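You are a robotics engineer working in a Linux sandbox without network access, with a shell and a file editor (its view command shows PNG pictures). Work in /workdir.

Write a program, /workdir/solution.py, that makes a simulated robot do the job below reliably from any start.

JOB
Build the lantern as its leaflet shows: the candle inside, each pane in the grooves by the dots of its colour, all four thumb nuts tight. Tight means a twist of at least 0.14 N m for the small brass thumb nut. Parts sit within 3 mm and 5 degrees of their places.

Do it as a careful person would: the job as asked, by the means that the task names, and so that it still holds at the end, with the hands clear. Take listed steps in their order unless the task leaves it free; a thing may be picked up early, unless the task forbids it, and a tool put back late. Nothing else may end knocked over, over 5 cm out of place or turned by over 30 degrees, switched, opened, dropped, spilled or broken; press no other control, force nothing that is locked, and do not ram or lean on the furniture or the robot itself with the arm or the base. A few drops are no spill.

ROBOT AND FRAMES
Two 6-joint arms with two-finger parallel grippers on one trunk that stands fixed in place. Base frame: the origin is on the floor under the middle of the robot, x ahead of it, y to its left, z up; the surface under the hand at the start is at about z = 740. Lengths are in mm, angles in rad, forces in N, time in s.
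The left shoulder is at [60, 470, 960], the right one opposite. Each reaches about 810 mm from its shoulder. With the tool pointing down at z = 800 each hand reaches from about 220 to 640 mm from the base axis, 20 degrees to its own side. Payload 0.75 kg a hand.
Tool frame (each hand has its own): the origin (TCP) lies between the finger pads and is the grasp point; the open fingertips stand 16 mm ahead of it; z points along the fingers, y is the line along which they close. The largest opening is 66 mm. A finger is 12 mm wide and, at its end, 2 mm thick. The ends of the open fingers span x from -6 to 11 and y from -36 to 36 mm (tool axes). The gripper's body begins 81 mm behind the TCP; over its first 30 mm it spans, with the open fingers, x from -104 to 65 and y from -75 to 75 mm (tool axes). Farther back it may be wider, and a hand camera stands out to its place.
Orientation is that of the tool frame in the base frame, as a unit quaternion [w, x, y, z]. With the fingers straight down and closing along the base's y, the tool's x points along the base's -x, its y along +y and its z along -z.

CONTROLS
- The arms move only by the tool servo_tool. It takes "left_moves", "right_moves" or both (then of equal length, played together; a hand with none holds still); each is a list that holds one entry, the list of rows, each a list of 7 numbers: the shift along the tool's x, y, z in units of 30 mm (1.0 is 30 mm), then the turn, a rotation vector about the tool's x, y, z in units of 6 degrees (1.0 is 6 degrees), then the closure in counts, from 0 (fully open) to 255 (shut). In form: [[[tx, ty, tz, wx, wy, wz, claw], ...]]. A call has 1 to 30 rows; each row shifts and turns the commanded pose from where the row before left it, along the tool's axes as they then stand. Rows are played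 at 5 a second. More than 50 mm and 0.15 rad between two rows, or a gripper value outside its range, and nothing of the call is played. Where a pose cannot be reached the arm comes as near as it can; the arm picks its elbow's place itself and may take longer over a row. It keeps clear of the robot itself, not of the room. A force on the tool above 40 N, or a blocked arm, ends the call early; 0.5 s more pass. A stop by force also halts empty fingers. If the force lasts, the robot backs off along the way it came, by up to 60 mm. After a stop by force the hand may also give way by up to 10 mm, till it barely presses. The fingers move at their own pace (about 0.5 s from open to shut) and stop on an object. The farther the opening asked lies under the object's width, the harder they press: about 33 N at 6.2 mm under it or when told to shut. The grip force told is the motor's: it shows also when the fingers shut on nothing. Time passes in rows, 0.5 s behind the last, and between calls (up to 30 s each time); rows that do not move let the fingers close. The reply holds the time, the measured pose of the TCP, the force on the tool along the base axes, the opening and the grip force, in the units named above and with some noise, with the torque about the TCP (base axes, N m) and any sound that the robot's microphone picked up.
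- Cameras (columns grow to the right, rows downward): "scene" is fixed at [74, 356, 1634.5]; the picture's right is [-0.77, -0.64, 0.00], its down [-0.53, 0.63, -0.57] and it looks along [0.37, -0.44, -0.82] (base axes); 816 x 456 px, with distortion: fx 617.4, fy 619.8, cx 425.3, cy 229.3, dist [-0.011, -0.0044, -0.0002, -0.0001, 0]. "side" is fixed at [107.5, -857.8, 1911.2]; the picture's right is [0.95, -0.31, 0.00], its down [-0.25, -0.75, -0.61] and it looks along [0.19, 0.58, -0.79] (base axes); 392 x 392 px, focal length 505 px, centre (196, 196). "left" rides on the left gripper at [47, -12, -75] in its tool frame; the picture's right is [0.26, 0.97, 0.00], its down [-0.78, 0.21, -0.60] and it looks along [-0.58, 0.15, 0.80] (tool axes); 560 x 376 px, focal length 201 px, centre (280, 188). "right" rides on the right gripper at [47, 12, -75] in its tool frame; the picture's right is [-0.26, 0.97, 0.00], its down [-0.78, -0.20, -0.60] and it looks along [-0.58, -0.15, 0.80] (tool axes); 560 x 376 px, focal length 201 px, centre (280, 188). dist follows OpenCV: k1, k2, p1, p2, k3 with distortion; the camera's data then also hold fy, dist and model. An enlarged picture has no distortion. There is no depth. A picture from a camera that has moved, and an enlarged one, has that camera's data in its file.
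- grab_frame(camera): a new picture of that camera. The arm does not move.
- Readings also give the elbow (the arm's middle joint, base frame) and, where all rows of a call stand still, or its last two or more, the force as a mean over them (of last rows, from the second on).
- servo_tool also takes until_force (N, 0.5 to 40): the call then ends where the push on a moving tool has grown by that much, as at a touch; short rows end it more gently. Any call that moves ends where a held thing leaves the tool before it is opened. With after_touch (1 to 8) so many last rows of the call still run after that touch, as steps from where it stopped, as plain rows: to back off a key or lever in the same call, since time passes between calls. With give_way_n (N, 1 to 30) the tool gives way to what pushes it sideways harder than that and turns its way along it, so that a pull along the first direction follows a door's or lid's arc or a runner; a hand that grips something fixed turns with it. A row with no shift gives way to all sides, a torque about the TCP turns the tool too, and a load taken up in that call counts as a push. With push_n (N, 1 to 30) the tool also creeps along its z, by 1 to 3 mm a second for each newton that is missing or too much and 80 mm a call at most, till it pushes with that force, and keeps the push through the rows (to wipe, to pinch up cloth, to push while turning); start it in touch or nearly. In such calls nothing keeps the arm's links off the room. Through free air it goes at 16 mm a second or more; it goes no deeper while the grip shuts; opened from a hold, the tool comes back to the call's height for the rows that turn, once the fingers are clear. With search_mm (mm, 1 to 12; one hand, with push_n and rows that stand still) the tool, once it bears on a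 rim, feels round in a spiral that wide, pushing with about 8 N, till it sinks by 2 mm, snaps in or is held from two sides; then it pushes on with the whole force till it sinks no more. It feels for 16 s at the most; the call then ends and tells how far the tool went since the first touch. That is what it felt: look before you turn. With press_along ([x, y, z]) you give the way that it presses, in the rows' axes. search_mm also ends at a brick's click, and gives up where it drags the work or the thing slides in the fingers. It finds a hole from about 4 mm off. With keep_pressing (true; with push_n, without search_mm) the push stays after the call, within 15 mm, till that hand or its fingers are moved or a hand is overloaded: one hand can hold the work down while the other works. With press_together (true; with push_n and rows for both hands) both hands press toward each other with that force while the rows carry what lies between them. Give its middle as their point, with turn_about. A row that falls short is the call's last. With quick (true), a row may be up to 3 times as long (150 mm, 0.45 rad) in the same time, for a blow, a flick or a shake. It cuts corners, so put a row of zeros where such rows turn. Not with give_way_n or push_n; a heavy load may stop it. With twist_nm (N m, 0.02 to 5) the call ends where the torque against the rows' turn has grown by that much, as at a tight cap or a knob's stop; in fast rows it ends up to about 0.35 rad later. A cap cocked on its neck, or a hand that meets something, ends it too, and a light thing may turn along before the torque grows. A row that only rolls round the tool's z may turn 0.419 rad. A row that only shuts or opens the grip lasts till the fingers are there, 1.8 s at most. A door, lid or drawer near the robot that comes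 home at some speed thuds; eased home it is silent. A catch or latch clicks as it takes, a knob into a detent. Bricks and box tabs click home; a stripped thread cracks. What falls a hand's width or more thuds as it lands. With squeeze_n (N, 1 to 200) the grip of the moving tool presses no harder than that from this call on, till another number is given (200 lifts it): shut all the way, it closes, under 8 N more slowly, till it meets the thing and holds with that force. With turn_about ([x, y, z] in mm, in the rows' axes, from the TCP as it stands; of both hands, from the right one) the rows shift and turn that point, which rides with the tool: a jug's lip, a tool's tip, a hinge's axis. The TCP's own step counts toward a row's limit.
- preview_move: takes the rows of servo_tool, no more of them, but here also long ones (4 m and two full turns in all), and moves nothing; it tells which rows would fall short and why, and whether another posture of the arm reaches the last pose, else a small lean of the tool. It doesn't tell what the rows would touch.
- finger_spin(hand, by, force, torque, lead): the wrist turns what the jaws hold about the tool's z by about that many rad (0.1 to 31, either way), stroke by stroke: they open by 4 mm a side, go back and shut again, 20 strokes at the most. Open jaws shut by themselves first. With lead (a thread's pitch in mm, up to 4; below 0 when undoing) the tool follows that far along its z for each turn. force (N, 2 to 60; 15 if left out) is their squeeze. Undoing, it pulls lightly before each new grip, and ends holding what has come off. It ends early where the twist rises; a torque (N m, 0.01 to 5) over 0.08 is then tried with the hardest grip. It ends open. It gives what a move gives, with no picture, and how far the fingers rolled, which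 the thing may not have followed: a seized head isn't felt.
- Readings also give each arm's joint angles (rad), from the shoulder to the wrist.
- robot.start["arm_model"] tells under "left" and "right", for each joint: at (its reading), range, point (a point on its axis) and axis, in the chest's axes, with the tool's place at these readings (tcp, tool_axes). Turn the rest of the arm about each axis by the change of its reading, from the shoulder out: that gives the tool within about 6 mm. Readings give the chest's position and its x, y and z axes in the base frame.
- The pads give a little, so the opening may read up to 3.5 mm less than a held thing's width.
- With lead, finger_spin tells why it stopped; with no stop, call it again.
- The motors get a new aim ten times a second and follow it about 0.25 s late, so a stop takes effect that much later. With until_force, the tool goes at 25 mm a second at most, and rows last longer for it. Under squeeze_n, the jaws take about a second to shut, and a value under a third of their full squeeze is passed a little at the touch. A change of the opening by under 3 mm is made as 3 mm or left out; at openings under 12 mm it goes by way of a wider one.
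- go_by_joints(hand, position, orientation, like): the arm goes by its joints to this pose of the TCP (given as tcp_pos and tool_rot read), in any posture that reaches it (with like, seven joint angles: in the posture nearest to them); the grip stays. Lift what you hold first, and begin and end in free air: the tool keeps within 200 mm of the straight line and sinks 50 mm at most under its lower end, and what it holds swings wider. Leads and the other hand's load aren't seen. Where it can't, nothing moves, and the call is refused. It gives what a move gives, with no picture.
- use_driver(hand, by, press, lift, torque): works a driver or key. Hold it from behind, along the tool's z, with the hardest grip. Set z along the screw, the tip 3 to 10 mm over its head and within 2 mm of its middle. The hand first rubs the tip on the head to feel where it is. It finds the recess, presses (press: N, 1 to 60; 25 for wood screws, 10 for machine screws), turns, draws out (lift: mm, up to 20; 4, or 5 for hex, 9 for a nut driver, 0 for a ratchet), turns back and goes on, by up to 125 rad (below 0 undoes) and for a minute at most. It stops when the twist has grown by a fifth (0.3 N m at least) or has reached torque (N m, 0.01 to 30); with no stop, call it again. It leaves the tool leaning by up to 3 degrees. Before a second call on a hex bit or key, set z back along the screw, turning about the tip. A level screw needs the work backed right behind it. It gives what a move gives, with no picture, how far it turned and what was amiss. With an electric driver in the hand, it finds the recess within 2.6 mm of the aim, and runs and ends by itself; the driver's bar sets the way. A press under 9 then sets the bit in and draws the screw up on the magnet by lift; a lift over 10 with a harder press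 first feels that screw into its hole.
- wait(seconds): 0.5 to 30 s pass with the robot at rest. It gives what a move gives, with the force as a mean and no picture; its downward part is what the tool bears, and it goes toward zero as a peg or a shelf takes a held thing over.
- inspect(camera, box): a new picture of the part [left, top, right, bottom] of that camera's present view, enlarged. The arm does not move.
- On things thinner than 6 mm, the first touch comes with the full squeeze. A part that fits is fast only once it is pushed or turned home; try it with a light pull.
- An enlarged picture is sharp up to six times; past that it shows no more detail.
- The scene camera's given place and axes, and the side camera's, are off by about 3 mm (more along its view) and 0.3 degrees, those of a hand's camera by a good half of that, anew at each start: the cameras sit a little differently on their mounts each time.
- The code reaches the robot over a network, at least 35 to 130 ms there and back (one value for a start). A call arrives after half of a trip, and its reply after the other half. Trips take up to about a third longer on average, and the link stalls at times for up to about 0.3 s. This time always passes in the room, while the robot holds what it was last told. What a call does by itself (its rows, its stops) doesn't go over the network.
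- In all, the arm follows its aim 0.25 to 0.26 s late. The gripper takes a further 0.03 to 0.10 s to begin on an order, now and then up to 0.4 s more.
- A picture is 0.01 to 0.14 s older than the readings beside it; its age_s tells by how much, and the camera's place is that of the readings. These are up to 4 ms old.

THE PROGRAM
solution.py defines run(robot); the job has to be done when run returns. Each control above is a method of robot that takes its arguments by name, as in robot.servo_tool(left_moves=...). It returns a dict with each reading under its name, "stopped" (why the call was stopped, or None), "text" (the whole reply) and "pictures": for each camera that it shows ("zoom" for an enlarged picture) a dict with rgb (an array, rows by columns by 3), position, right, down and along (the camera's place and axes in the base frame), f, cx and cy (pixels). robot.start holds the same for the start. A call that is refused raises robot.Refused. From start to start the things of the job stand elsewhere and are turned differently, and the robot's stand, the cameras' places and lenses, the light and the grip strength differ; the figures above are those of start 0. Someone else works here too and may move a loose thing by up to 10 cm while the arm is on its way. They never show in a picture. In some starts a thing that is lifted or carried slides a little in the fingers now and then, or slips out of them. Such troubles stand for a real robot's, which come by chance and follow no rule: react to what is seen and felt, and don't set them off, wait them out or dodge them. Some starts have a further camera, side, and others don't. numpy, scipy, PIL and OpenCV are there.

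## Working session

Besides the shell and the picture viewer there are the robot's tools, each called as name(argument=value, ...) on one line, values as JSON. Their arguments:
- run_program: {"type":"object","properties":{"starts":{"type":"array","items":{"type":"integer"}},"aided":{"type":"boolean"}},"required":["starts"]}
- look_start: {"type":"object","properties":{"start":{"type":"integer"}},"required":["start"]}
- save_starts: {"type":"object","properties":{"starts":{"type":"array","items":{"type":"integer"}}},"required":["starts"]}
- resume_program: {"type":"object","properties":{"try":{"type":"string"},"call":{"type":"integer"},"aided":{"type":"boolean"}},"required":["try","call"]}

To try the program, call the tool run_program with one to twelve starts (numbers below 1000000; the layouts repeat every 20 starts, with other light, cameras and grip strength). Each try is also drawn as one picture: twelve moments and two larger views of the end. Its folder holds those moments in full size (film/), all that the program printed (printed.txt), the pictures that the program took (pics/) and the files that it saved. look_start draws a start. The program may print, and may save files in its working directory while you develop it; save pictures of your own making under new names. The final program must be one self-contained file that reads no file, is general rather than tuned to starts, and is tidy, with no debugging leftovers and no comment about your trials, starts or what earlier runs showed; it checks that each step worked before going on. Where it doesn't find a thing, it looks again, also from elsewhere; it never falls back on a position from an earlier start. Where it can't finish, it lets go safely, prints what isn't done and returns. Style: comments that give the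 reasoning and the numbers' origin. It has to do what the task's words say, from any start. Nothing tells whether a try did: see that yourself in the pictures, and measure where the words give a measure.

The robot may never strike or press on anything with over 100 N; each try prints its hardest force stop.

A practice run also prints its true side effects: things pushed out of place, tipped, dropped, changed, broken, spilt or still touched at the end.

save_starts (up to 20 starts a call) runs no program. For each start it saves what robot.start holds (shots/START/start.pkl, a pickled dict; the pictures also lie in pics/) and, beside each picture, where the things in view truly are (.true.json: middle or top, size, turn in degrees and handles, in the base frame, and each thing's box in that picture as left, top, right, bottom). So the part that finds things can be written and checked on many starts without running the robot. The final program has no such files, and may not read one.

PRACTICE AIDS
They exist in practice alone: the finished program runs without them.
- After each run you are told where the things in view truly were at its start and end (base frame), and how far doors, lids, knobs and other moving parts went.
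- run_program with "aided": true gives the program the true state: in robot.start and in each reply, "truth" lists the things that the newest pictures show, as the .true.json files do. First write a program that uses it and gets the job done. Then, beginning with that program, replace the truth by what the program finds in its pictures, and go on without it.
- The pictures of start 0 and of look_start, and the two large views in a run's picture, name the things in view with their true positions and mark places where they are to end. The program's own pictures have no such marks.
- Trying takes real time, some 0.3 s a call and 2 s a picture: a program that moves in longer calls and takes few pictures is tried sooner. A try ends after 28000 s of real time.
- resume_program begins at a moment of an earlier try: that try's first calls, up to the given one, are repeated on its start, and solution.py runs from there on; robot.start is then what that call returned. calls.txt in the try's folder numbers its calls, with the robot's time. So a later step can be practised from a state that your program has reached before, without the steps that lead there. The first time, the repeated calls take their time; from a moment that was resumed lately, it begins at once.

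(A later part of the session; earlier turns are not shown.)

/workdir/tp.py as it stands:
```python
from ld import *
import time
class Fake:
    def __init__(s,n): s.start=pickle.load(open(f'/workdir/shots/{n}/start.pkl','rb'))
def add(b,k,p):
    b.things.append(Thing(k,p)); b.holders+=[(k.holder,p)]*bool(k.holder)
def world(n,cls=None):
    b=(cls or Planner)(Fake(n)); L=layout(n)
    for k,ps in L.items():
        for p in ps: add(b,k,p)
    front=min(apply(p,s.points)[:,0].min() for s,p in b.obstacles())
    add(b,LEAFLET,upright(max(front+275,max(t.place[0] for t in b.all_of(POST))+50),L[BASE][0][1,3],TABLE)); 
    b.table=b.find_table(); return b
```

```bash
cd /workdir && ls && wc -l src/*.py && cat fk.py
```

```text
__pycache__
a1.py
a2.py
backup
bk.sh
build.sh
cal5.pkl
ed.py
ev.py
fk.py
ld.py
mont.py
o1.txt
o2.txt
o_40.pkl
o_44.pkl
pics
plot.py
res.sh
rs.py
runs
shots
solution.py
src
st1.py
start0
t1.py
t2.py
t3.py
t4.py
t5.py
t6.py
t7.py
t8.py
t9.py
tab.py
tab2.py
tp.py
v
    94 src/dev.py
    38 src/e1.py
    31 src/e2.py
    14 src/e3.py
    60 src/e4.py
     8 src/e5.py
    11 src/e6.py
    56 src/e7.py
    31 src/e8.py
   148 src/p1_geometry.py
   152 src/p1b_kit.py
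   270 src/p2_view.py
   327 src/p3_arm.py
   120 src/p4_calibrate.py
   257 src/p5_bench.py
   229 src/p6_plan.py
   430 src/p7_hands.py
   259 src/p8_job.py
     4 src/state.py
    74 src/v0.py
    80 src/x0.py
  2693 total
"""kinematic dry run of the whole job on the true layouts"""
from tp import *
import ld, traceback
B=[None]; WORST={}; STAGE=['']; TIME=[0]
def check(arm,path):
    b=B[0]; other=b.other(arm)
    for q in path[::2]+path[-1:]:
        tool=arm.pose_at(q); skip=[t for t in b.things if norm((t.place-tool[:3,3])[:2])<(75 if t.kind is BASE and STAGE[0]=='tow' else 22)]
        g=clearance([(s,tool) for s in PALM],b.obstacles()+gripper_at(other.pose,other.width)); g=min(g,clearance(fingers_at(tool,arm.width),b.obstacles(skip+[t for t in b.things if t.kind.name.endswith('pane') or t.kind is ROOF])))
        if STAGE[0]!='towing' and g<WORST.get(STAGE[0],(3,))[0]: WORST[STAGE[0]]=(round(float(g)),arm.side[0],tool[:3,3].round().tolist())
def follow(s,path,learn=True,**k):
    if path is None or any(q is None for q in path): raise Trouble('no path')
    check(s,path); s.q=path[-1].copy(); TIME[0]+=len(path)/5+.6
def trim(s,goal,*a,**k):
    q=s.angles_for(goal,None,605); assert q is not None,'trim'; s.q=q; TIME[0]+=3; return True
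def fingers(s,o):
    s.opening=o; s.width=o or s.next.width-1
def gbj(s,q): s.aim_known=True; s.q=q.copy(); TIME[0]+=3
Arm.follow,Arm.trim,Arm.set_fingers,Arm.go_by_joints,Arm.relax,Arm.next=follow,trim,fingers,gbj,lambda s:None,None
Arm.look=lambda s,*a,**k:None
class FJ(Job):
    def look_again(s,arm,t,*a): return 0
    def look_at_base(s,arm,*a): return s.base.pose
    look_at_roof=look_at_base
    def look_at_load(s,arm): pass
    def look_at_offer(s,pane,*a): pane.pose=s.left.pose@pane.held
    def look_at_fitted(s,*a): pass
    def search_base(s,arm): s.lookout(arm,s.base.place)
    def stand_on(s,arm,seated): arm.move(seated@inverse(arm.thing.held)); return 0
    def close_on(s,arm,t,tool): arm.next=t.kind; super().close_on(arm,t,tool)
    def tow(s,rod,poses):
        STAGE[0]='towing'; s.right.next=BASE; super().tow(rod,poses); STAGE[0]='tow'
    def screw_down(s,arm,nut): arm.move(frame((*nut.place[:2],ROOF_TOP+18.5),arm.pose[:3,:3]))
    def ferry(s,t,*a,**k): COUNT[0]+=1; super().ferry(t,*a,**k)
COUNT=[0]
def dry(n,edit=None):
    b=B[0]=world(n,FJ); WORST.clear(); TIME[0]=0; COUNT[0]=0; t0=time.time()
    if edit: edit(b)
    for a in b.arms: a.q=a.angles_for(b.rest_pose(a),1)
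    msg='ok'; b.first_stand=b.base.pose
    try:
        while b.unfinished(): STAGE[0]=b.unfinished()[0].name if b.within_reach else 'tow'; b.advance()
        STAGE[0]='end'; b.free_hands=lambda:None; b.withdraw()
    except Exception as e: msg=f'!! {STAGE[0]} {e!r} '+' '.join(f.name for f in traceback.extract_tb(e.__traceback__)[2:])
    print(n,msg,f'ferries {COUNT[0]} sim {TIME[0]:.0f} cpu {time.time()-t0:.0f}',WORST,flush=True); return b
if __name__=='__main__':
    for n in map(int,sys.argv[1:]): dry(n)
```

```bash
cd /workdir && cat src/p8_job.py
```

```text
# ----------------------------------------------------------------------------
# The job
# ----------------------------------------------------------------------------

LEAFLET_ORDER = [CANDLE, POST, PANES["green"], PANES["blue"], PANES["yellow"], PANES["red"], ROOF, NUT]


def square_places(point):
    return [(upright(*point, k * np.pi / 2), 0) for k in range(4)]


class Job(Hands):
    first_stand = None      # where the base stood at the start
    within_reach = False

    # --- getting ready ---

    def find_base(self):
        """Look along the table with either hand till a closer look confirms the base's dots: (arm, pose)."""
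        for x, out in ((330, 120), (260, 250), (380, 330)):
            for arm in (self.right, self.left):
                arm.swing_to(arm.angles_for(frame((x, arm.sign * out, 1030), tool_axes(0, 0.25)), 1))
                middle = np.array([x + 110, arm.sign * (out - 110), BASE_TOP])
                view = arm.look(middle + corners((-130, -260, 0), (130, 260, 0)), 1.0)
                guess = spot(BASE, view, middle, 240)[0][1]
                pose = sight_base(arm.look(apply(guess, RODS * 1.4), 1.4), guess, 20)
                if pose is not None:
                    return arm, pose
                arm.swing_to(arm.angles_for(self.rest_pose(arm), 1))
        raise Trouble("the lantern's base wasn't found")

    def calibrate(self):
        """Find the base, and each arm's errors from views of it."""
        for arm in self.arms:
            arm.errors = np.zeros(18)
            arm.go_by_joints(arm.angles_for(self.rest_pose(arm), 1))
        first, pose = self.find_base()
        sightings = [(first, first.q, inverse(first.pose @ first.mount) @ pose)]
        base, misfit = upright(*pose[:2, 3], BASE_TOP, yaw_of(pose)), 0
        for arm in (first, self.other(first)):
            seen, poses = 0, calibration_poses(arm, base, 7)
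            for q in poses:
                arm.swing_to(q)
                view = arm.look(apply(base, RODS * 1.4), 1.15 if seen > 1 else 1.6)
                pose = sight_base(view, base) if seen > 1 else None
                pose = sight_base(view, base, 50) if pose is None else pose
                if pose is not None:
                    seen += 1
                    sightings.append((arm, view.q, inverse(view.camera) @ pose))
                    base, misfit = calibrate(self.arms, sightings, base)
                elif len(poses) < 11:
                    poses.append(q)
            arm.swing_to(arm.angles_for(self.rest_pose(arm), 1))
            if seen < 5 or misfit > 3:
                raise Trouble(f"the {arm.side} hand's views of the base are too few or don't agree")
        self.things, self.first_stand = [Thing(BASE, base)], base
        return misfit

    def draw_base_near(self):
        """Slide the base to where the right hand reaches all of it, after clearing its way."""
        for _ in range(6):
            stuck = [thing for thing in self.small_things() if not self.carries(thing)]
            stand, pulls = self.base.pose, []
            if self.farthest_rod(stand) > WORK_REACH or any(self.handiness(t, stand) == 3 for t in stuck):
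                pulls = self.plan_tow(stuck)
            if pulls:
                stand = pulls[-1][1][-1]
            elif self.farthest_rod(stand) > WORK_REACH:
                break
            swept = [(BASE.solids[0], pose) for _, poses in pulls for pose in poses[:1:-3]]
            # Those with the fewest ways to be carried get the first choice of a spot.
            for thing in sorted(self.small_things(), key=lambda thing: len(self.carries(thing))):
                if thing not in stuck and (clearance(solids_at(thing.kind, thing.pose), swept) < 12
                                           or self.handiness(thing, stand) == 3):
                    self.ferry(thing, stand, swept)
            if not pulls:
                self.within_reach = True
                return
            self.tow(*pulls[0])
        raise Trouble("the base couldn't be drawn within reach")

    # --- the leaflet's steps; each goes on from a part that is in the hand already ---

    def take_small(self, kind):
        """Get a nut or the candle into the right hand, fingers straight down."""
        if not self.right.thing:
            thing = min((t for t in self.small_things() if t.kind is kind), key=self.handiness)
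            while takers := self.handiness(thing):
                self.ferry(thing, takers=takers)
            self.take(self.right, thing, holds(kind, [0]))
        return self.right.thing

    def free_rod(self, kind):
        """The farthest rod that has no part of this kind yet."""
        free = [rod for rod in RODS if all(norm((thing.place - apply(self.base.pose, rod))[:2]) > 20
                                           for thing in self.all_of(kind) if thing.fitted)]
        return max(free, key=lambda rod: norm(apply(self.base.pose, rod) - self.right.shoulder))

    def set_candle(self, kind):
        self.take_small(kind)
        # The gripper passes between the rods only square to them.
        self.set_in(self.right, square_places(-UP * POCKET), POCKET, self.look_at_base,
                    across=0.9, lean_deg=1.5, yaw_deg=3)

    def set_post(self, kind):
        arm = self.right
        if not arm.thing:
            post = min((p for p in self.all_of(kind) if not p.fitted), key=lambda p: norm(p.place - arm.shoulder))
            self.take(arm, post, holds(kind, (0, 0.12, 0.25)))
        self.set_in(arm, square_places(self.free_rod(kind) - UP * POCKET), ROD_TOP - 1 - BASE_TOP + POCKET,
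                    self.look_at_base, across=0.9, lean_deg=0.8, yaw_deg=1.5)

    def set_pane(self, kind):
        arm, pane = self.right, self.all_of(kind)[0]
        if pane.held is None:
            # By the edge nearest the robot, with the fingers almost level and the wrist bent up.
            by_side = holds(kind, (1.2, 1.36, 1.05, 0.92, 0.84), (-33, 74))
            if can_grip(self.left, kind, pane.pose, by_side, self.obstacles([pane]), -1):
                self.take(self.left, pane, by_side, -1)
            else:
                self.take(arm, pane, holds(kind, (0, 0.3, 0.5, 0.65), (20, kind.hold[0])))
        if not arm.thing:
            self.hand_over(pane)
        # With the camera outside the lantern, the held pane hides few of the base's dots.
        side = upright(0, 0, 0, SIDE_COLOURS.index(kind.name.split()[0]) * np.pi / 2)
        outside = np.sign((inverse(pane.held) @ arm.mount)[1, 3])
        places = [(side @ upright(47, 0, 0, -outside * yaw), cost) for yaw, cost in ((np.pi / 2, 0), (-np.pi / 2, 3))]
        self.set_in(arm, places, POST_TOP - BASE_TOP, self.look_at_base, across=0.7, lean_deg=0.8, yaw_deg=0.8)

    def set_roof(self, kind):
        arm = self.right
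        if not arm.thing:
            self.visit_base(arm)
            self.take(arm, self.roof, holds(kind, [0]))
        # The held roof hides the lantern, so the calibrated arm goes by the last view of it.
        self.set_in(arm, square_places(UP * (ROOF_TOP - BASE_TOP)), ROD_TOP - 1 - POST_TOP,
                    lambda arm: self.base.pose, across=0.7, lean_deg=0.7, yaw_deg=0.6)

    def start_nut(self):
        arm, rod = self.right, self.free_rod(NUT)
        nut = self.take_small(NUT)
        # The camera is over the roof then, beside the knob.
        places = [(upright(*rod[:2], ROOF_TOP - BASE_TOP, bearing(rod) + yaw), 0) for yaw in (1.2, -1.2)]
        place, _ = self.enter(arm, places, ROD_TOP - ROOF_TOP, self.look_at_roof, NUT_START,
                              across=0.6, lean_deg=1.0, yaw_deg=9)
        arm.relax()
        nut.pose, nut.held, nut.fitted, arm.thing = raised(self.base.pose @ place, NUT_START), None, True, None
        return nut

    def return_to_nut(self, nut):
        arm = self.right
        arm.set_fingers(NUT.width + 12)
        self.travel(arm, frame((*nut.place[:2], ROOF_TOP + 55), tool_axes(bearing(nut.place - arm.shoulder))))
        if not self.look_at_nut(arm, nut):
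            self.lose(nut, nut.place)
            raise Trouble("a nut has left its rod")
        self.grip_nut_anew(arm, nut)

    def set_nut(self, kind):
        arm = self.right
        if not arm.thing:
            self.visit_base(arm)
        nut = next((nut for nut in self.all_of(kind) if nut.fitted and not nut.done), None)
        if nut:
            self.return_to_nut(nut)
        else:
            nut = self.start_nut()
        self.run_down(arm, nut)
        torque = self.tighten(arm, nut)
        print(f"A nut is as tight as the fingers get it; the wrist reads {torque:.2f} N m.")
        nut.done = True
        self.let_go(arm, kind)

    # --- the whole ---

    def unfinished(self):
        return [kind for kind in LEAFLET_ORDER if sum(thing.done for thing in self.all_of(kind)) < kind.count]

    def advance(self):
        """Do the next thing that is to be done."""
        if not self.things:
            self.calibrate()
        elif self.missing():
            self.survey(self.first_stand[:3, 3])
            self.table = self.table or self.find_table()
        elif not self.within_reach:
            self.draw_base_near()
        else:
            kind = self.unfinished()[0]
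            {CANDLE: self.set_candle, POST: self.set_post, ROOF: self.set_roof, NUT: self.set_nut}.get(
                kind, self.set_pane)(kind)

    def free_hands(self):
        """Find out what the hands still hold, and lift them clear of the work."""
        reply = self.robot.wait(seconds=0.5)
        for arm in self.arms:
            arm.read(reply)
            thing = arm.thing
            if thing and arm.width < 0.3 * thing.kind.width:
                arm.thing = None
                if self.other(arm).thing is not thing:
                    self.lose(thing, arm.pose[:3, 3])
            if not arm.thing and not arm.opening:
                arm.set_fingers(arm.width + 2 * FINGER_ROOM)
        for arm in (self.right, self.left):     # in a hand-over the right one is on top
            if lowest(self.hand_at(arm, arm.pose)) < ROD_TOP + 20 or not arm.aim_known:
                self.rise(arm, 40)

    def recover(self, setbacks):
        """Get back to a known state. A part is gripped anew if it is small, or has failed twice; a pane can't be."""
        self.free_hands()
        if not self.things or not self.table:
            return
        for arm in self.arms:
            kind = arm.thing and arm.thing.kind
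            if kind in (NUT, CANDLE) or kind in (POST, ROOF) and setbacks % 2 == 0:
                self.set_aside(arm)
        if not self.missing() and not (self.right.thing and self.right.thing.kind is ROOF):
            try:
                self.visit_base(self.right)
            except Trouble:
                self.search_base(self.right)
        # A base that has been moved may be out of reach again, and a part that has may be in the way.
        self.within_reach &= any(post.fitted for post in self.all_of(POST)) or bool(self.right.thing)

    def build(self):
        """Advance till all is done, or seven tries in a row have brought no further part into the lantern."""
        setbacks, shaken, done = 0, False, 0
        while self.unfinished() and setbacks < 7:
            try:
                if shaken:
                    self.recover(setbacks)
                shaken = False
                self.advance()
            except Exception as trouble:    # a refused call or a fit that breaks down is met like any other trouble
                print("Trouble:", trouble)
                setbacks, shaken = setbacks + 1, True
            if sum(thing.done for thing in self.things) > done:
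                setbacks, done = 0, done + 1

    def withdraw(self):
        """End with both hands empty and clear."""
        self.free_hands()
        for arm in self.arms:
            if arm.thing and not self.set_aside(arm):
                raise Trouble(f"there is no free spot for the {arm.thing.kind.name}")
        for arm in self.arms:
            self.park(arm)


def run(robot):
    job = Job(robot)
    job.build()
    try:
        job.withdraw()
    except (Trouble, robot.Refused) as trouble:
        print("Trouble:", trouble)
    left_over = ", ".join(kind.name for kind in job.unfinished())
    print(f"Not done: {left_over}." if left_over else "The lantern is built.")
```

```bash
cd /workdir && cat src/p7_hands.py
```

```text
# ----------------------------------------------------------------------------
# Handling: taking, carrying, handing over and setting in
# ----------------------------------------------------------------------------

# The pads fix a part sideways; along them it may shift and swing.
PLAY_IN_HAND = np.array([2.5, 0.4, 2.5, 0.012, 0.05, 0.012])
# Every part has a lead-in of 1.3 mm or more, so these aims leave no gap between them.
SIDE_AIMS = 1.2 * np.array([(0, 0, 0), (0, 1, 0), (0, -1, 0), (1, 0, 0), (-1, 0, 0), (0, 0, 0)])
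WRIST_TURN = 2.85       # to either side, just inside the last joint's range
WRIST_FRICTION = 0.025  # N m, as read while that joint turns freely


def centred(held, kind):
    """A pose in the tool's frame, with the part in the middle between the pads and square to them."""
    grip = apply(held, UP * kind.hold[0])
    face = held[:3, np.argmax(abs(held[1, :2]))]
    square = turn(np.cross(face * np.sign(face[1]), (0, 1, 0)) * (kind is not ROOF))    # its knob is round
    return frame(grip * (1, 0, 1), square) @ frame(-grip) @ held


def is_gripped(arm, kind):
    """The pads give by up to 3.5 mm, and by about 1 mm on a pane."""
    return max(kind.width - 4, 0.8) < arm.width < kind.width + 2


class Hands(Planner):
    # --- looking ---

    def note_base(self, pose):
        """The base has been seen at this pose; what is fitted to it goes along."""
        before, self.base.pose = self.base.pose, upright(*pose[:2, 3], BASE_TOP, yaw_of(pose))
        for thing in self.things:
            if thing.fitted:
                thing.pose = self.base.pose @ inverse(before) @ thing.pose

    def look_at_base(self, arm):
        """Measure the base anew. Returns its pose just as this camera sees it, the arm's errors included."""
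        view = arm.look(apply(self.base.pose, RODS * 1.4), 1.15)
        pose, count = fit_dots_near(view, self.base.pose, BASE_DOTS)
        if count < 18:
            raise Trouble("the base's dots don't show")
        self.note_base(pose)
        return pose

    def look_at_roof(self, arm):
        """The same by the dots of the fitted roof, which hides the base from above."""
        view = arm.look(apply(self.roof.pose, RODS * 1.1), 1.15)
        pose, count = fit_dots_near(view, self.roof.pose, ROOF_DOTS)
        if count < 10:
            raise Trouble("the roof's dots don't show")
        base = pose @ inverse(self.roof.pose) @ self.base.pose
        self.note_base(base)
        return base

    def visit_base(self, arm):
        """Measure the base from over a corner, where two rows of its dots show even with the panes in."""
        heading = 0.45 + wrapped(yaw_of(self.base.pose) + np.pi / 4 - 0.45, np.pi / 2)
        self.lookout(arm, self.base.place + UP * 40, 1050, heading, back=150)
        if not self.roof.fitted:
            self.look_at_base(arm)
            return
        # The roof has a millimetre of play on the rods, so the two are measured apart.
        roof = self.look_at_roof(arm) @ inverse(self.base.pose) @ self.roof.pose
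        self.look_at_base(arm)
        self.roof.pose = upright(*roof[:2, 3], ROOF_TOP, yaw_of(roof))
        if abs(roof[2, 3] - ROOF_TOP) > 2.5:
            raise Trouble("the roof doesn't lie on the posts")

    def search_base(self, arm):
        """Look from above for a base that isn't where it was; a fitted roof stands in for it."""
        top = self.roof if self.roof.fitted else self.base
        self.lookout(arm, top.place)
        guess = spot(top.kind, arm.look(), top.place, 150)[0][1]
        view = arm.look(apply(guess, RODS * 1.4), 1.4)
        if top is self.base:
            guess = settle_on_rows(view, spot(BASE, view, guess[:3, 3], 20)[0][1])
        yaw = yaw_of(top.pose) + wrapped(yaw_of(guess) - yaw_of(top.pose), top.kind.period)
        pose, count = fit_dots_near(view, upright(*guess[:2, 3], top.place[2], yaw), top.kind.dots)
        if count < 0.2 * len(top.kind.dots):
            raise Trouble("the base isn't to be seen")
        self.note_base(pose @ inverse(top.pose) @ self.base.pose)

    def look_at_load(self, arm):
        """Measure how the part sits in the fingers."""
        thing, kind = arm.thing, arm.thing.kind
        if not is_gripped(arm, kind):
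            raise Trouble(f"the {kind.name} has slipped out of the {arm.side} hand")
        # A tilted hand's camera may look down the axis of a round part, and then can't tell how deep it sits.
        if not kind.period and thing.held[2, 2] > -0.99:
            return
        view = arm.look(apply(arm.pose @ thing.held, kind.shape), 1.85 if kind is NUT else 1.25)
        guess = view.tool @ centred(thing.held, kind)
        if kind.dots is not None:
            pose, count = fit_dots(view, guess, kind.dots)
            if count >= 10:
                thing.held = inverse(view.tool) @ pose
                return
        # The outline of a squat, round part says too little of its lean.
        play = PLAY_IN_HAND * ([1, 1, 1, 1, 1, 1] if kind.period else [1, 1, 1, 0.02, 0.02, 0])
        # While the outline fits badly the search is widened along the pads; a wider one must fit clearly better.
        best, best_share = None, 0.45
        for slack in (1, 2.5, 5):
            if best_share < 0.8:
                pose, share = fit_outline(view, guess, kind, play * (slack, 1, slack, 1, slack, 1),
                                          backed(view.tool, -kind.hold[1]))
                if share > best_share + 0.05:
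                    best, best_share = pose, share
        if best is None:
            raise Trouble(f"the {kind.name} doesn't show in the {arm.side} hand")
        thing.held = inverse(view.tool) @ best

    def look_at_offer(self, pane, grip):
        """Measure with the right hand's camera where the left hand holds a pane."""
        guess = self.left.pose @ pane.held
        view = self.right.look(apply(guess, pane.kind.shape), 1.3)
        pane.pose, share = fit_outline(view, guess, pane.kind, (2, 2, 1, 0.008, 0.008, 0.015),
                                       guess @ grip, gripper_at(self.left.pose, self.left.width))
        if share < 0.4:
            raise Trouble(f"the right hand doesn't see the {pane.kind.name} held out to it")

    def shows_in_place(self, arm, thing):
        """Whether a part just set in stands there. The outline tells for a dark post, else the colour of the top."""
        kind = thing.kind
        view = arm.look(apply(thing.pose, kind.shape), 1.2)
        if kind is POST:
            return fit_outline(view, thing.pose, kind, (0.7, 0.7, 2.5, 0, 0, 0), others=self.obstacles([thing]))[1] > 0.4
        colour, points = kind.cues[0][0], apply(thing.pose, kind.cues[0][1])
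        columns, rows = view.project(points[view.sees(points)]).round().astype(int).T
        return cv2.dilate(colour_map(view.rgb, colour), np.ones((9, 9)))[rows, columns].mean() > 0.5

    # --- taking and putting down ---

    def close_on(self, arm, thing, tool):
        """From a pose behind the grip, go in and shut the fingers."""
        kind = thing.kind
        # The hand lines up first, so that no fingertip comes down on the part.
        in_line = tool @ frame(apply(inverse(tool), arm.pose[:3, 3]) * (1, 0, 1))
        arm.trim(in_line, UP * 16, across=2, height=5, lean_deg=2.5, yaw_deg=4, tries=5)
        arm.move(backed(tool, 2), 70)
        if apply(inverse(tool), arm.pose[:3, 3])[2] < -10:
            self.let_go(arm, kind)
            raise Trouble(f"the {arm.side} hand was held up on its way to the {kind.name}")
        arm.trim(tool, UP * kind.hold[1], across=1.2, height=1.0, lean_deg=1.0, yaw_deg=1.2 if kind.holder else 9)
        arm.set_fingers(0)
        if not is_gripped(arm, kind):
            width = arm.width
            self.let_go(arm, kind)
            raise Trouble(f"the fingers shut to {width:.0f} mm on the {kind.name}")
        if not kind.period:     # a round part takes its turn from the tool
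            thing.pose = upright(*thing.place, bearing(tool[:3, 1]) - np.pi / 2)
        thing.held = centred(inverse(arm.pose) @ thing.pose, kind)
        arm.thing = thing

    def let_go(self, arm, kind, back=None):
        arm.thing = None
        arm.set_fingers(max(kind.width, arm.width) + 2 * FINGER_ROOM)
        self.rise(arm, back or hover_distance(kind), arm.pose[:3, 2])

    def rise(self, arm, distance, against=-UP):
        """Draw straight back; inwards or less far where the arm is too short for that."""
        paths = (arm.column(arm.pose, -share * distance * against, np.sign(arm.q[4]), 18) for share in (1, 0.8, 0.6))
        path = next(filter(None, paths), None)
        arm.follow(path and path + path[-1:])
        if not arm.aim_known:
            arm.go_by_joints(arm.q)

    def take(self, arm, thing, ways, bend=1):
        """Pick up a standing part with one of the given holds."""
        kind = thing.kind
        self.use(arm)
        arm.set_fingers(kind.width + 2 * FINGER_ROOM)
        for _ in range(3):
            tool = next(grips(arm, kind, thing.pose, ways, self.obstacles([thing]), bend), None)
            if tool is None:
                raise Trouble(f"the {arm.side} hand has no clear grip on the {kind.name}")
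            on_part = inverse(thing.pose) @ tool
            self.travel(arm, backed(tool, hover_distance(kind)), bend)
            if self.look_again(arm, thing) < 3:
                break
        self.close_on(arm, thing, thing.pose @ on_part)
        self.rise(arm, 40)
        self.look_at_load(arm)

    def height_over(self, arm, seated):
        return (arm.pose @ arm.thing.held)[2, 3] - seated[2, 3]

    def stand_on(self, arm, seated):
        """Lower the held part in small steps till the arm stays behind: something bears it then.

        A step is 6 mrad at the shoulder, which makes the push 7 to 20 N. Weak fingers slide down
        the part instead, so the hand goes 6 mm past the seat at most. Tells how high the part stands.
        """
        step = 0.006 * norm((arm.pose[:3, 3] - arm.shoulder)[:2])
        sent = height = self.height_over(arm, seated)
        while height - sent < 1.3 * step and height > -6:
            sent -= step
            arm.move(raised(seated, sent) @ inverse(arm.thing.held), learn=False)
            height = self.height_over(arm, seated)
        arm.relax()
        return height

    def put_down(self, arm, spots):
        """Stand the held part on the first of the spots that the hand gets to; tells whether there was one."""
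        thing, bend, obstacles = arm.thing, np.sign(arm.q[4]), self.obstacles()
        tools = (tool for spot in spots for tool in grips(arm, thing.kind, spot, [inverse(thing.held)], obstacles, bend))
        tool = next(tools, None)
        if tool is None:
            return False
        level = (tool @ thing.held)[2, 3]
        self.travel(arm, raised(tool, 20), bend)
        self.look_at_load(arm)
        pose = tool @ thing.held
        pose = upright(*pose[:2, 3], level, yaw_of(pose))
        arm.move(raised(pose, 2) @ inverse(thing.held), 40)
        self.stand_on(arm, pose)
        thing.pose, thing.held = pose, None
        self.let_go(arm, thing.kind)
        self.look_again(arm, thing)
        return True

    def set_aside(self, arm):
        """Put the held part on the table: back where it stood there, or on a free spot."""
        thing = arm.thing
        spots = self.free_spots(thing.kind, self.obstacles())
        self.use(arm)
        return self.put_down(arm, spots if thing.kind.holder or thing.place[2] > BASE_TOP else [thing.pose, *spots])

    def ferry(self, thing, stand=None, keep_free=(), takers=3):
        arm, way, spot = self.plan_ferry(thing, stand, keep_free, takers)
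        self.take(arm, thing, [way])
        # The part sits a little otherwise in the fingers than planned, so the spot gives a little too.
        if not self.put_down(arm, [spot, *(frame(shift) @ spot for radius in (4, 8) for shift in circle(radius, 0, 8))]):
            raise Trouble(f"the {thing.kind.name}'s new spot is out of reach")

    def hand_over(self, pane):
        """The right hand takes a pane by its top edge from the left one, which holds it by a side."""
        left, right, kind = self.left, self.right, pane.kind
        self.use(left)
        giver, hover, grip = self.plan_hand_over(pane)
        self.travel(left, giver, -1)
        self.look_at_load(left)
        right.set_fingers(kind.width + 2 * FINGER_ROOM)
        self.travel(right, left.pose @ pane.held @ hover)
        self.look_at_offer(pane, grip)
        self.close_on(right, pane, pane.pose @ grip)
        self.let_go(left, kind, PARTING)
        self.look_at_load(right)

    # --- the base ---

    def tow(self, rod, poses):
        """Slide the base along the given poses by a rod, unless it isn't at the first of them any more."""
        arm, tools = self.right, self.tow_grip(rod, poses)
        self.visit_base(arm)
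        if not tools or norm(self.base.place - poses[0][:3, 3]) > 3:
            return
        arm.set_fingers(BASE.width + 2 * FINGER_ROOM + 6)
        self.travel(arm, backed(tools[0], 45))
        arm.move(tools[0], 60)
        arm.trim(tools[0], across=2, height=3, lean_deg=2, yaw_deg=9)
        arm.set_fingers(0)
        if not is_gripped(arm, BASE):
            raise Trouble("the fingers missed the base's rod")
        arm.follow([arm.angles_for(tool, 1, FULL_STRETCH) for tool in tools[1:] + tools[-1:]], learn=False)
        arm.relax()
        self.note_base(frame((arm.pose - tools[-2])[:3, 3]) @ poses[-1])
        self.let_go(arm, BASE, 45)
        self.search_base(arm)

    # --- setting in ---

    def easiest(self, arm, places, entry):
        """Of poses in the base's frame that are all right for the held part, the one that suits the arm best.

        places has each with a cost of its own, in radians of the wrist's turn.
        """
        thing, options = arm.thing, []
        for place, cost in places:
            tool = self.base.pose @ place @ inverse(thing.held)
            path = [arm.angles_for(raised(tool, height), 1, FULL_STRETCH) for height in (entry + 10, entry / 2, 0)]
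            if is_smooth(path) and abs(path[0][5]) < WRIST_TURN:
                gap = clearance(gripper_at(tool, thing.kind.width + 2 * FINGER_ROOM), self.obstacles())
                options.append((cost + abs(path[0][5]) + 2 * abs(path[0][3]) + max(12 - gap, 0), place))
        if not options:
            raise Trouble(f"the {thing.kind.name}'s place is out of reach")
        return min(options, key=lambda option: option[0])[1]

    def shoulder_step(self, arm, distance):
        """The turn of the shoulder alone that lowers the hand by about a distance."""
        return np.eye(6)[1] * distance / norm((arm.pose[:3, 3] - arm.shoulder)[:2])

    def aim(self, arm, place, entry, locate, **tolerances):
        """Hold the part just over its entry, such that the shoulder alone takes it in.

        Joints that aren't moved stay put by their friction, so that last bit
        of the way is exact. Returns the part's seated pose as the camera sees it.
        """
        thing = arm.thing
        for turn_number in range(4):
            seated = locate(arm) @ place
            self.look_at_load(arm)
            tip = thing.held[:3, 3]
            q = arm.angles_for(raised(seated, entry) @ inverse(thing.held), 1, FULL_STRETCH + 1)
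            if q is None:
                raise Trouble(f"the {thing.kind.name}'s place is out of reach")
            goal, before = arm.pose_at(q - self.shoulder_step(arm, 6)), arm.q
            if norm(goal[:3, 3] - arm.pose[:3, 3]) > 8:
                arm.move(raised(goal, 2), 50)
            if arm.trim(goal, tip, **tolerances) and norm(arm.q - before) < 0.02 + 0.02 * turn_number:
                break
        return seated

    def enter(self, arm, places, entry, locate, floor=0.0, **tolerances):
        """Bring the held part over its place and start it in, no lower than the floor.

        entry is its height where it meets the lead-in; locate measures the base's pose.
        Returns the place that was chosen, and the part's seated pose.
        """
        thing, place = arm.thing, self.easiest(arm, places, entry)
        self.use(arm)
        self.travel(arm, raised(self.base.pose @ place, entry + 15) @ inverse(thing.held))
        for shift in SIDE_AIMS:
            seated = self.aim(arm, place @ frame(shift), entry, locate, **tolerances) @ frame(-shift)
            step = self.shoulder_step(arm, self.height_over(arm, seated) - max(entry - 9.5, floor - 2))
            arm.follow([arm.q + step * share for share in (0.1, 0.4, 0.7, 1, 1)], learn=False)
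            inside, wrist = max(entry - 5, floor + 1.5), arm.aim[5]
            if thing.kind is NUT and self.height_over(arm, seated) > inside:
                # Turned under that push it slides down the rod's point; backwards, so that no thread takes.
                arm.roll(max(-0.9, -3 - wrist))
            if self.height_over(arm, seated) < inside:
                return place, seated
            self.rise(arm, 14)
            if thing.kind is NUT:
                arm.roll(wrist - arm.aim[5])
        raise Trouble(f"the {thing.kind.name} won't go in")

    def set_in(self, arm, places, entry, locate, **tolerances):
        """Lower the held part into the lantern till it stands, and let go."""
        thing = arm.thing
        place, seated = self.enter(arm, places, entry, locate, **tolerances)
        home = seated @ inverse(thing.held)
        if entry > 30:
            arm.move(raised(home, 12), 55, learn=False)
            arm.trim(raised(home, 12), across=1.5, height=4, lean_deg=1.2, yaw_deg=1.5, tries=4)
        if self.height_over(arm, seated) > 3:
            arm.move(raised(home, 1), 30, learn=False)
        # The camera sees a held pane almost along its height, and so knows that only within 2 mm.
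        height = self.stand_on(arm, seated)
        if height > (4.5 if thing.kind in PANES.values() else 2.2):
            raise Trouble(f"the {thing.kind.name} stands {height:.0f} mm too high")
        thing.pose, thing.held = self.base.pose @ place, None
        thing.fitted = thing.done = True
        self.let_go(arm, thing.kind)
        # The roof is measured on the next visit.
        if thing.kind is not ROOF and not self.shows_in_place(arm, thing):
            self.lose(thing, thing.place)
            raise Trouble(f"the {thing.kind.name} doesn't stand in its place")

    # --- the nuts ---

    def look_at_nut(self, arm, nut):
        """Measure a nut on its rod; tells whether it is there. The lantern walks a little with each stroke."""
        view = arm.look(apply(nut.pose, NUT.shape), 2.2)
        pose, share = fit_outline(view, nut.pose, NUT, (2, 2, 0.7, 0, 0, 0))
        if share < 0.6:
            pose, share = max((pose, share), fit_outline(view, nut.pose, NUT, (4, 4, 3, 0, 0, 0)), key=lambda fit: fit[1])
        if share > 0.5:
            self.note_base(frame((pose[:3, 3] - nut.place) * FLAT) @ self.base.pose)
            nut.pose[2, 3] = max(pose[2, 3], ROOF_TOP)
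        return share > 0.5

    def grip_nut_anew(self, arm, nut):
        """Let go of a nut on its rod, turn the wrist back, and take it again in the middle of the pads."""
        arm.set_fingers(NUT.width + 12)
        arm.roll(-WRIST_TURN - arm.aim[5])
        if not self.look_at_nut(arm, nut):
            raise Trouble("the nut doesn't show on its rod")
        # The fingertips stay 2.5 mm over the roof, so that the knurled rim ends up between the pads.
        goal = frame((*nut.place[:2], ROOF_TOP + 18.5), tool_axes(bearing(arm.pose[:3, 1]) - np.pi / 2))
        if nut.place[2] > ROOF_TOP + NUT_START + 3:
            nut.fitted = False
            self.close_on(arm, nut, raised(goal, nut.place[2] - ROOF_TOP))
            raise Trouble("the nut hasn't taken its thread")
        if norm(goal[:3, 3] - arm.pose[:3, 3]) > 8:
            arm.move(raised(goal, 2), 50)
        if norm(goal[:3, 3] - arm.pose[:3, 3]) > 2:
            arm.trim(goal, across=0.8, height=1.0, lean_deg=1.5, yaw_deg=9)
            arm.relax()
        arm.set_fingers(0)
        if not is_gripped(arm, NUT):
            raise Trouble("the fingers missed the nut on its rod")

    def twist(self, arm):
        """Turn the nut on in small steps, till the pads slip; tells the torque that it then holds.

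        The seat takes about 0.3 N m a radian, and the pads slip at 0.16 to 0.25 N m, by the grip's strength.
        """
        readings = []
        for _ in range(5):
            arm.roll(0.11)
            readings.append(arm.wrist_torque())
        return np.mean(readings[2:]) - WRIST_FRICTION

    def run_down(self, arm, nut):
        """Screw a nut down to the roof in strokes of the wrist.

        The stop is set well under the torque at which the pads slip, as they would roll off the nut.
        """
        for _ in range(16):
            before = arm.q[5]
            stiff = arm.roll(WRIST_TURN - arm.aim[5], twist_nm=0.05)
            if not is_gripped(arm, NUT):
                raise Trouble("the fingers have rolled off the nut")
            nut.pose[2, 3] = max(nut.place[2] - PITCH * (arm.q[5] - before) / (2 * np.pi), ROOF_TOP)
            self.grip_nut_anew(arm, nut)
            if stiff and nut.place[2] < ROOF_TOP + 1.5:
                if self.twist(arm) > 0.06:
                    return
                self.grip_nut_anew(arm, nut)
        raise Trouble("a nut doesn't come to its seat")

    def tighten(self, arm, nut):
        """Twist a seated nut with fresh grips till it is tight with some to spare; tells the best torque."""
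        torque = 0.0
        for _ in range(5):
            self.grip_nut_anew(arm, nut)
            torque = max(torque, self.twist(arm))
            if torque > TIGHT * 1.2:
                break
        return torque
```

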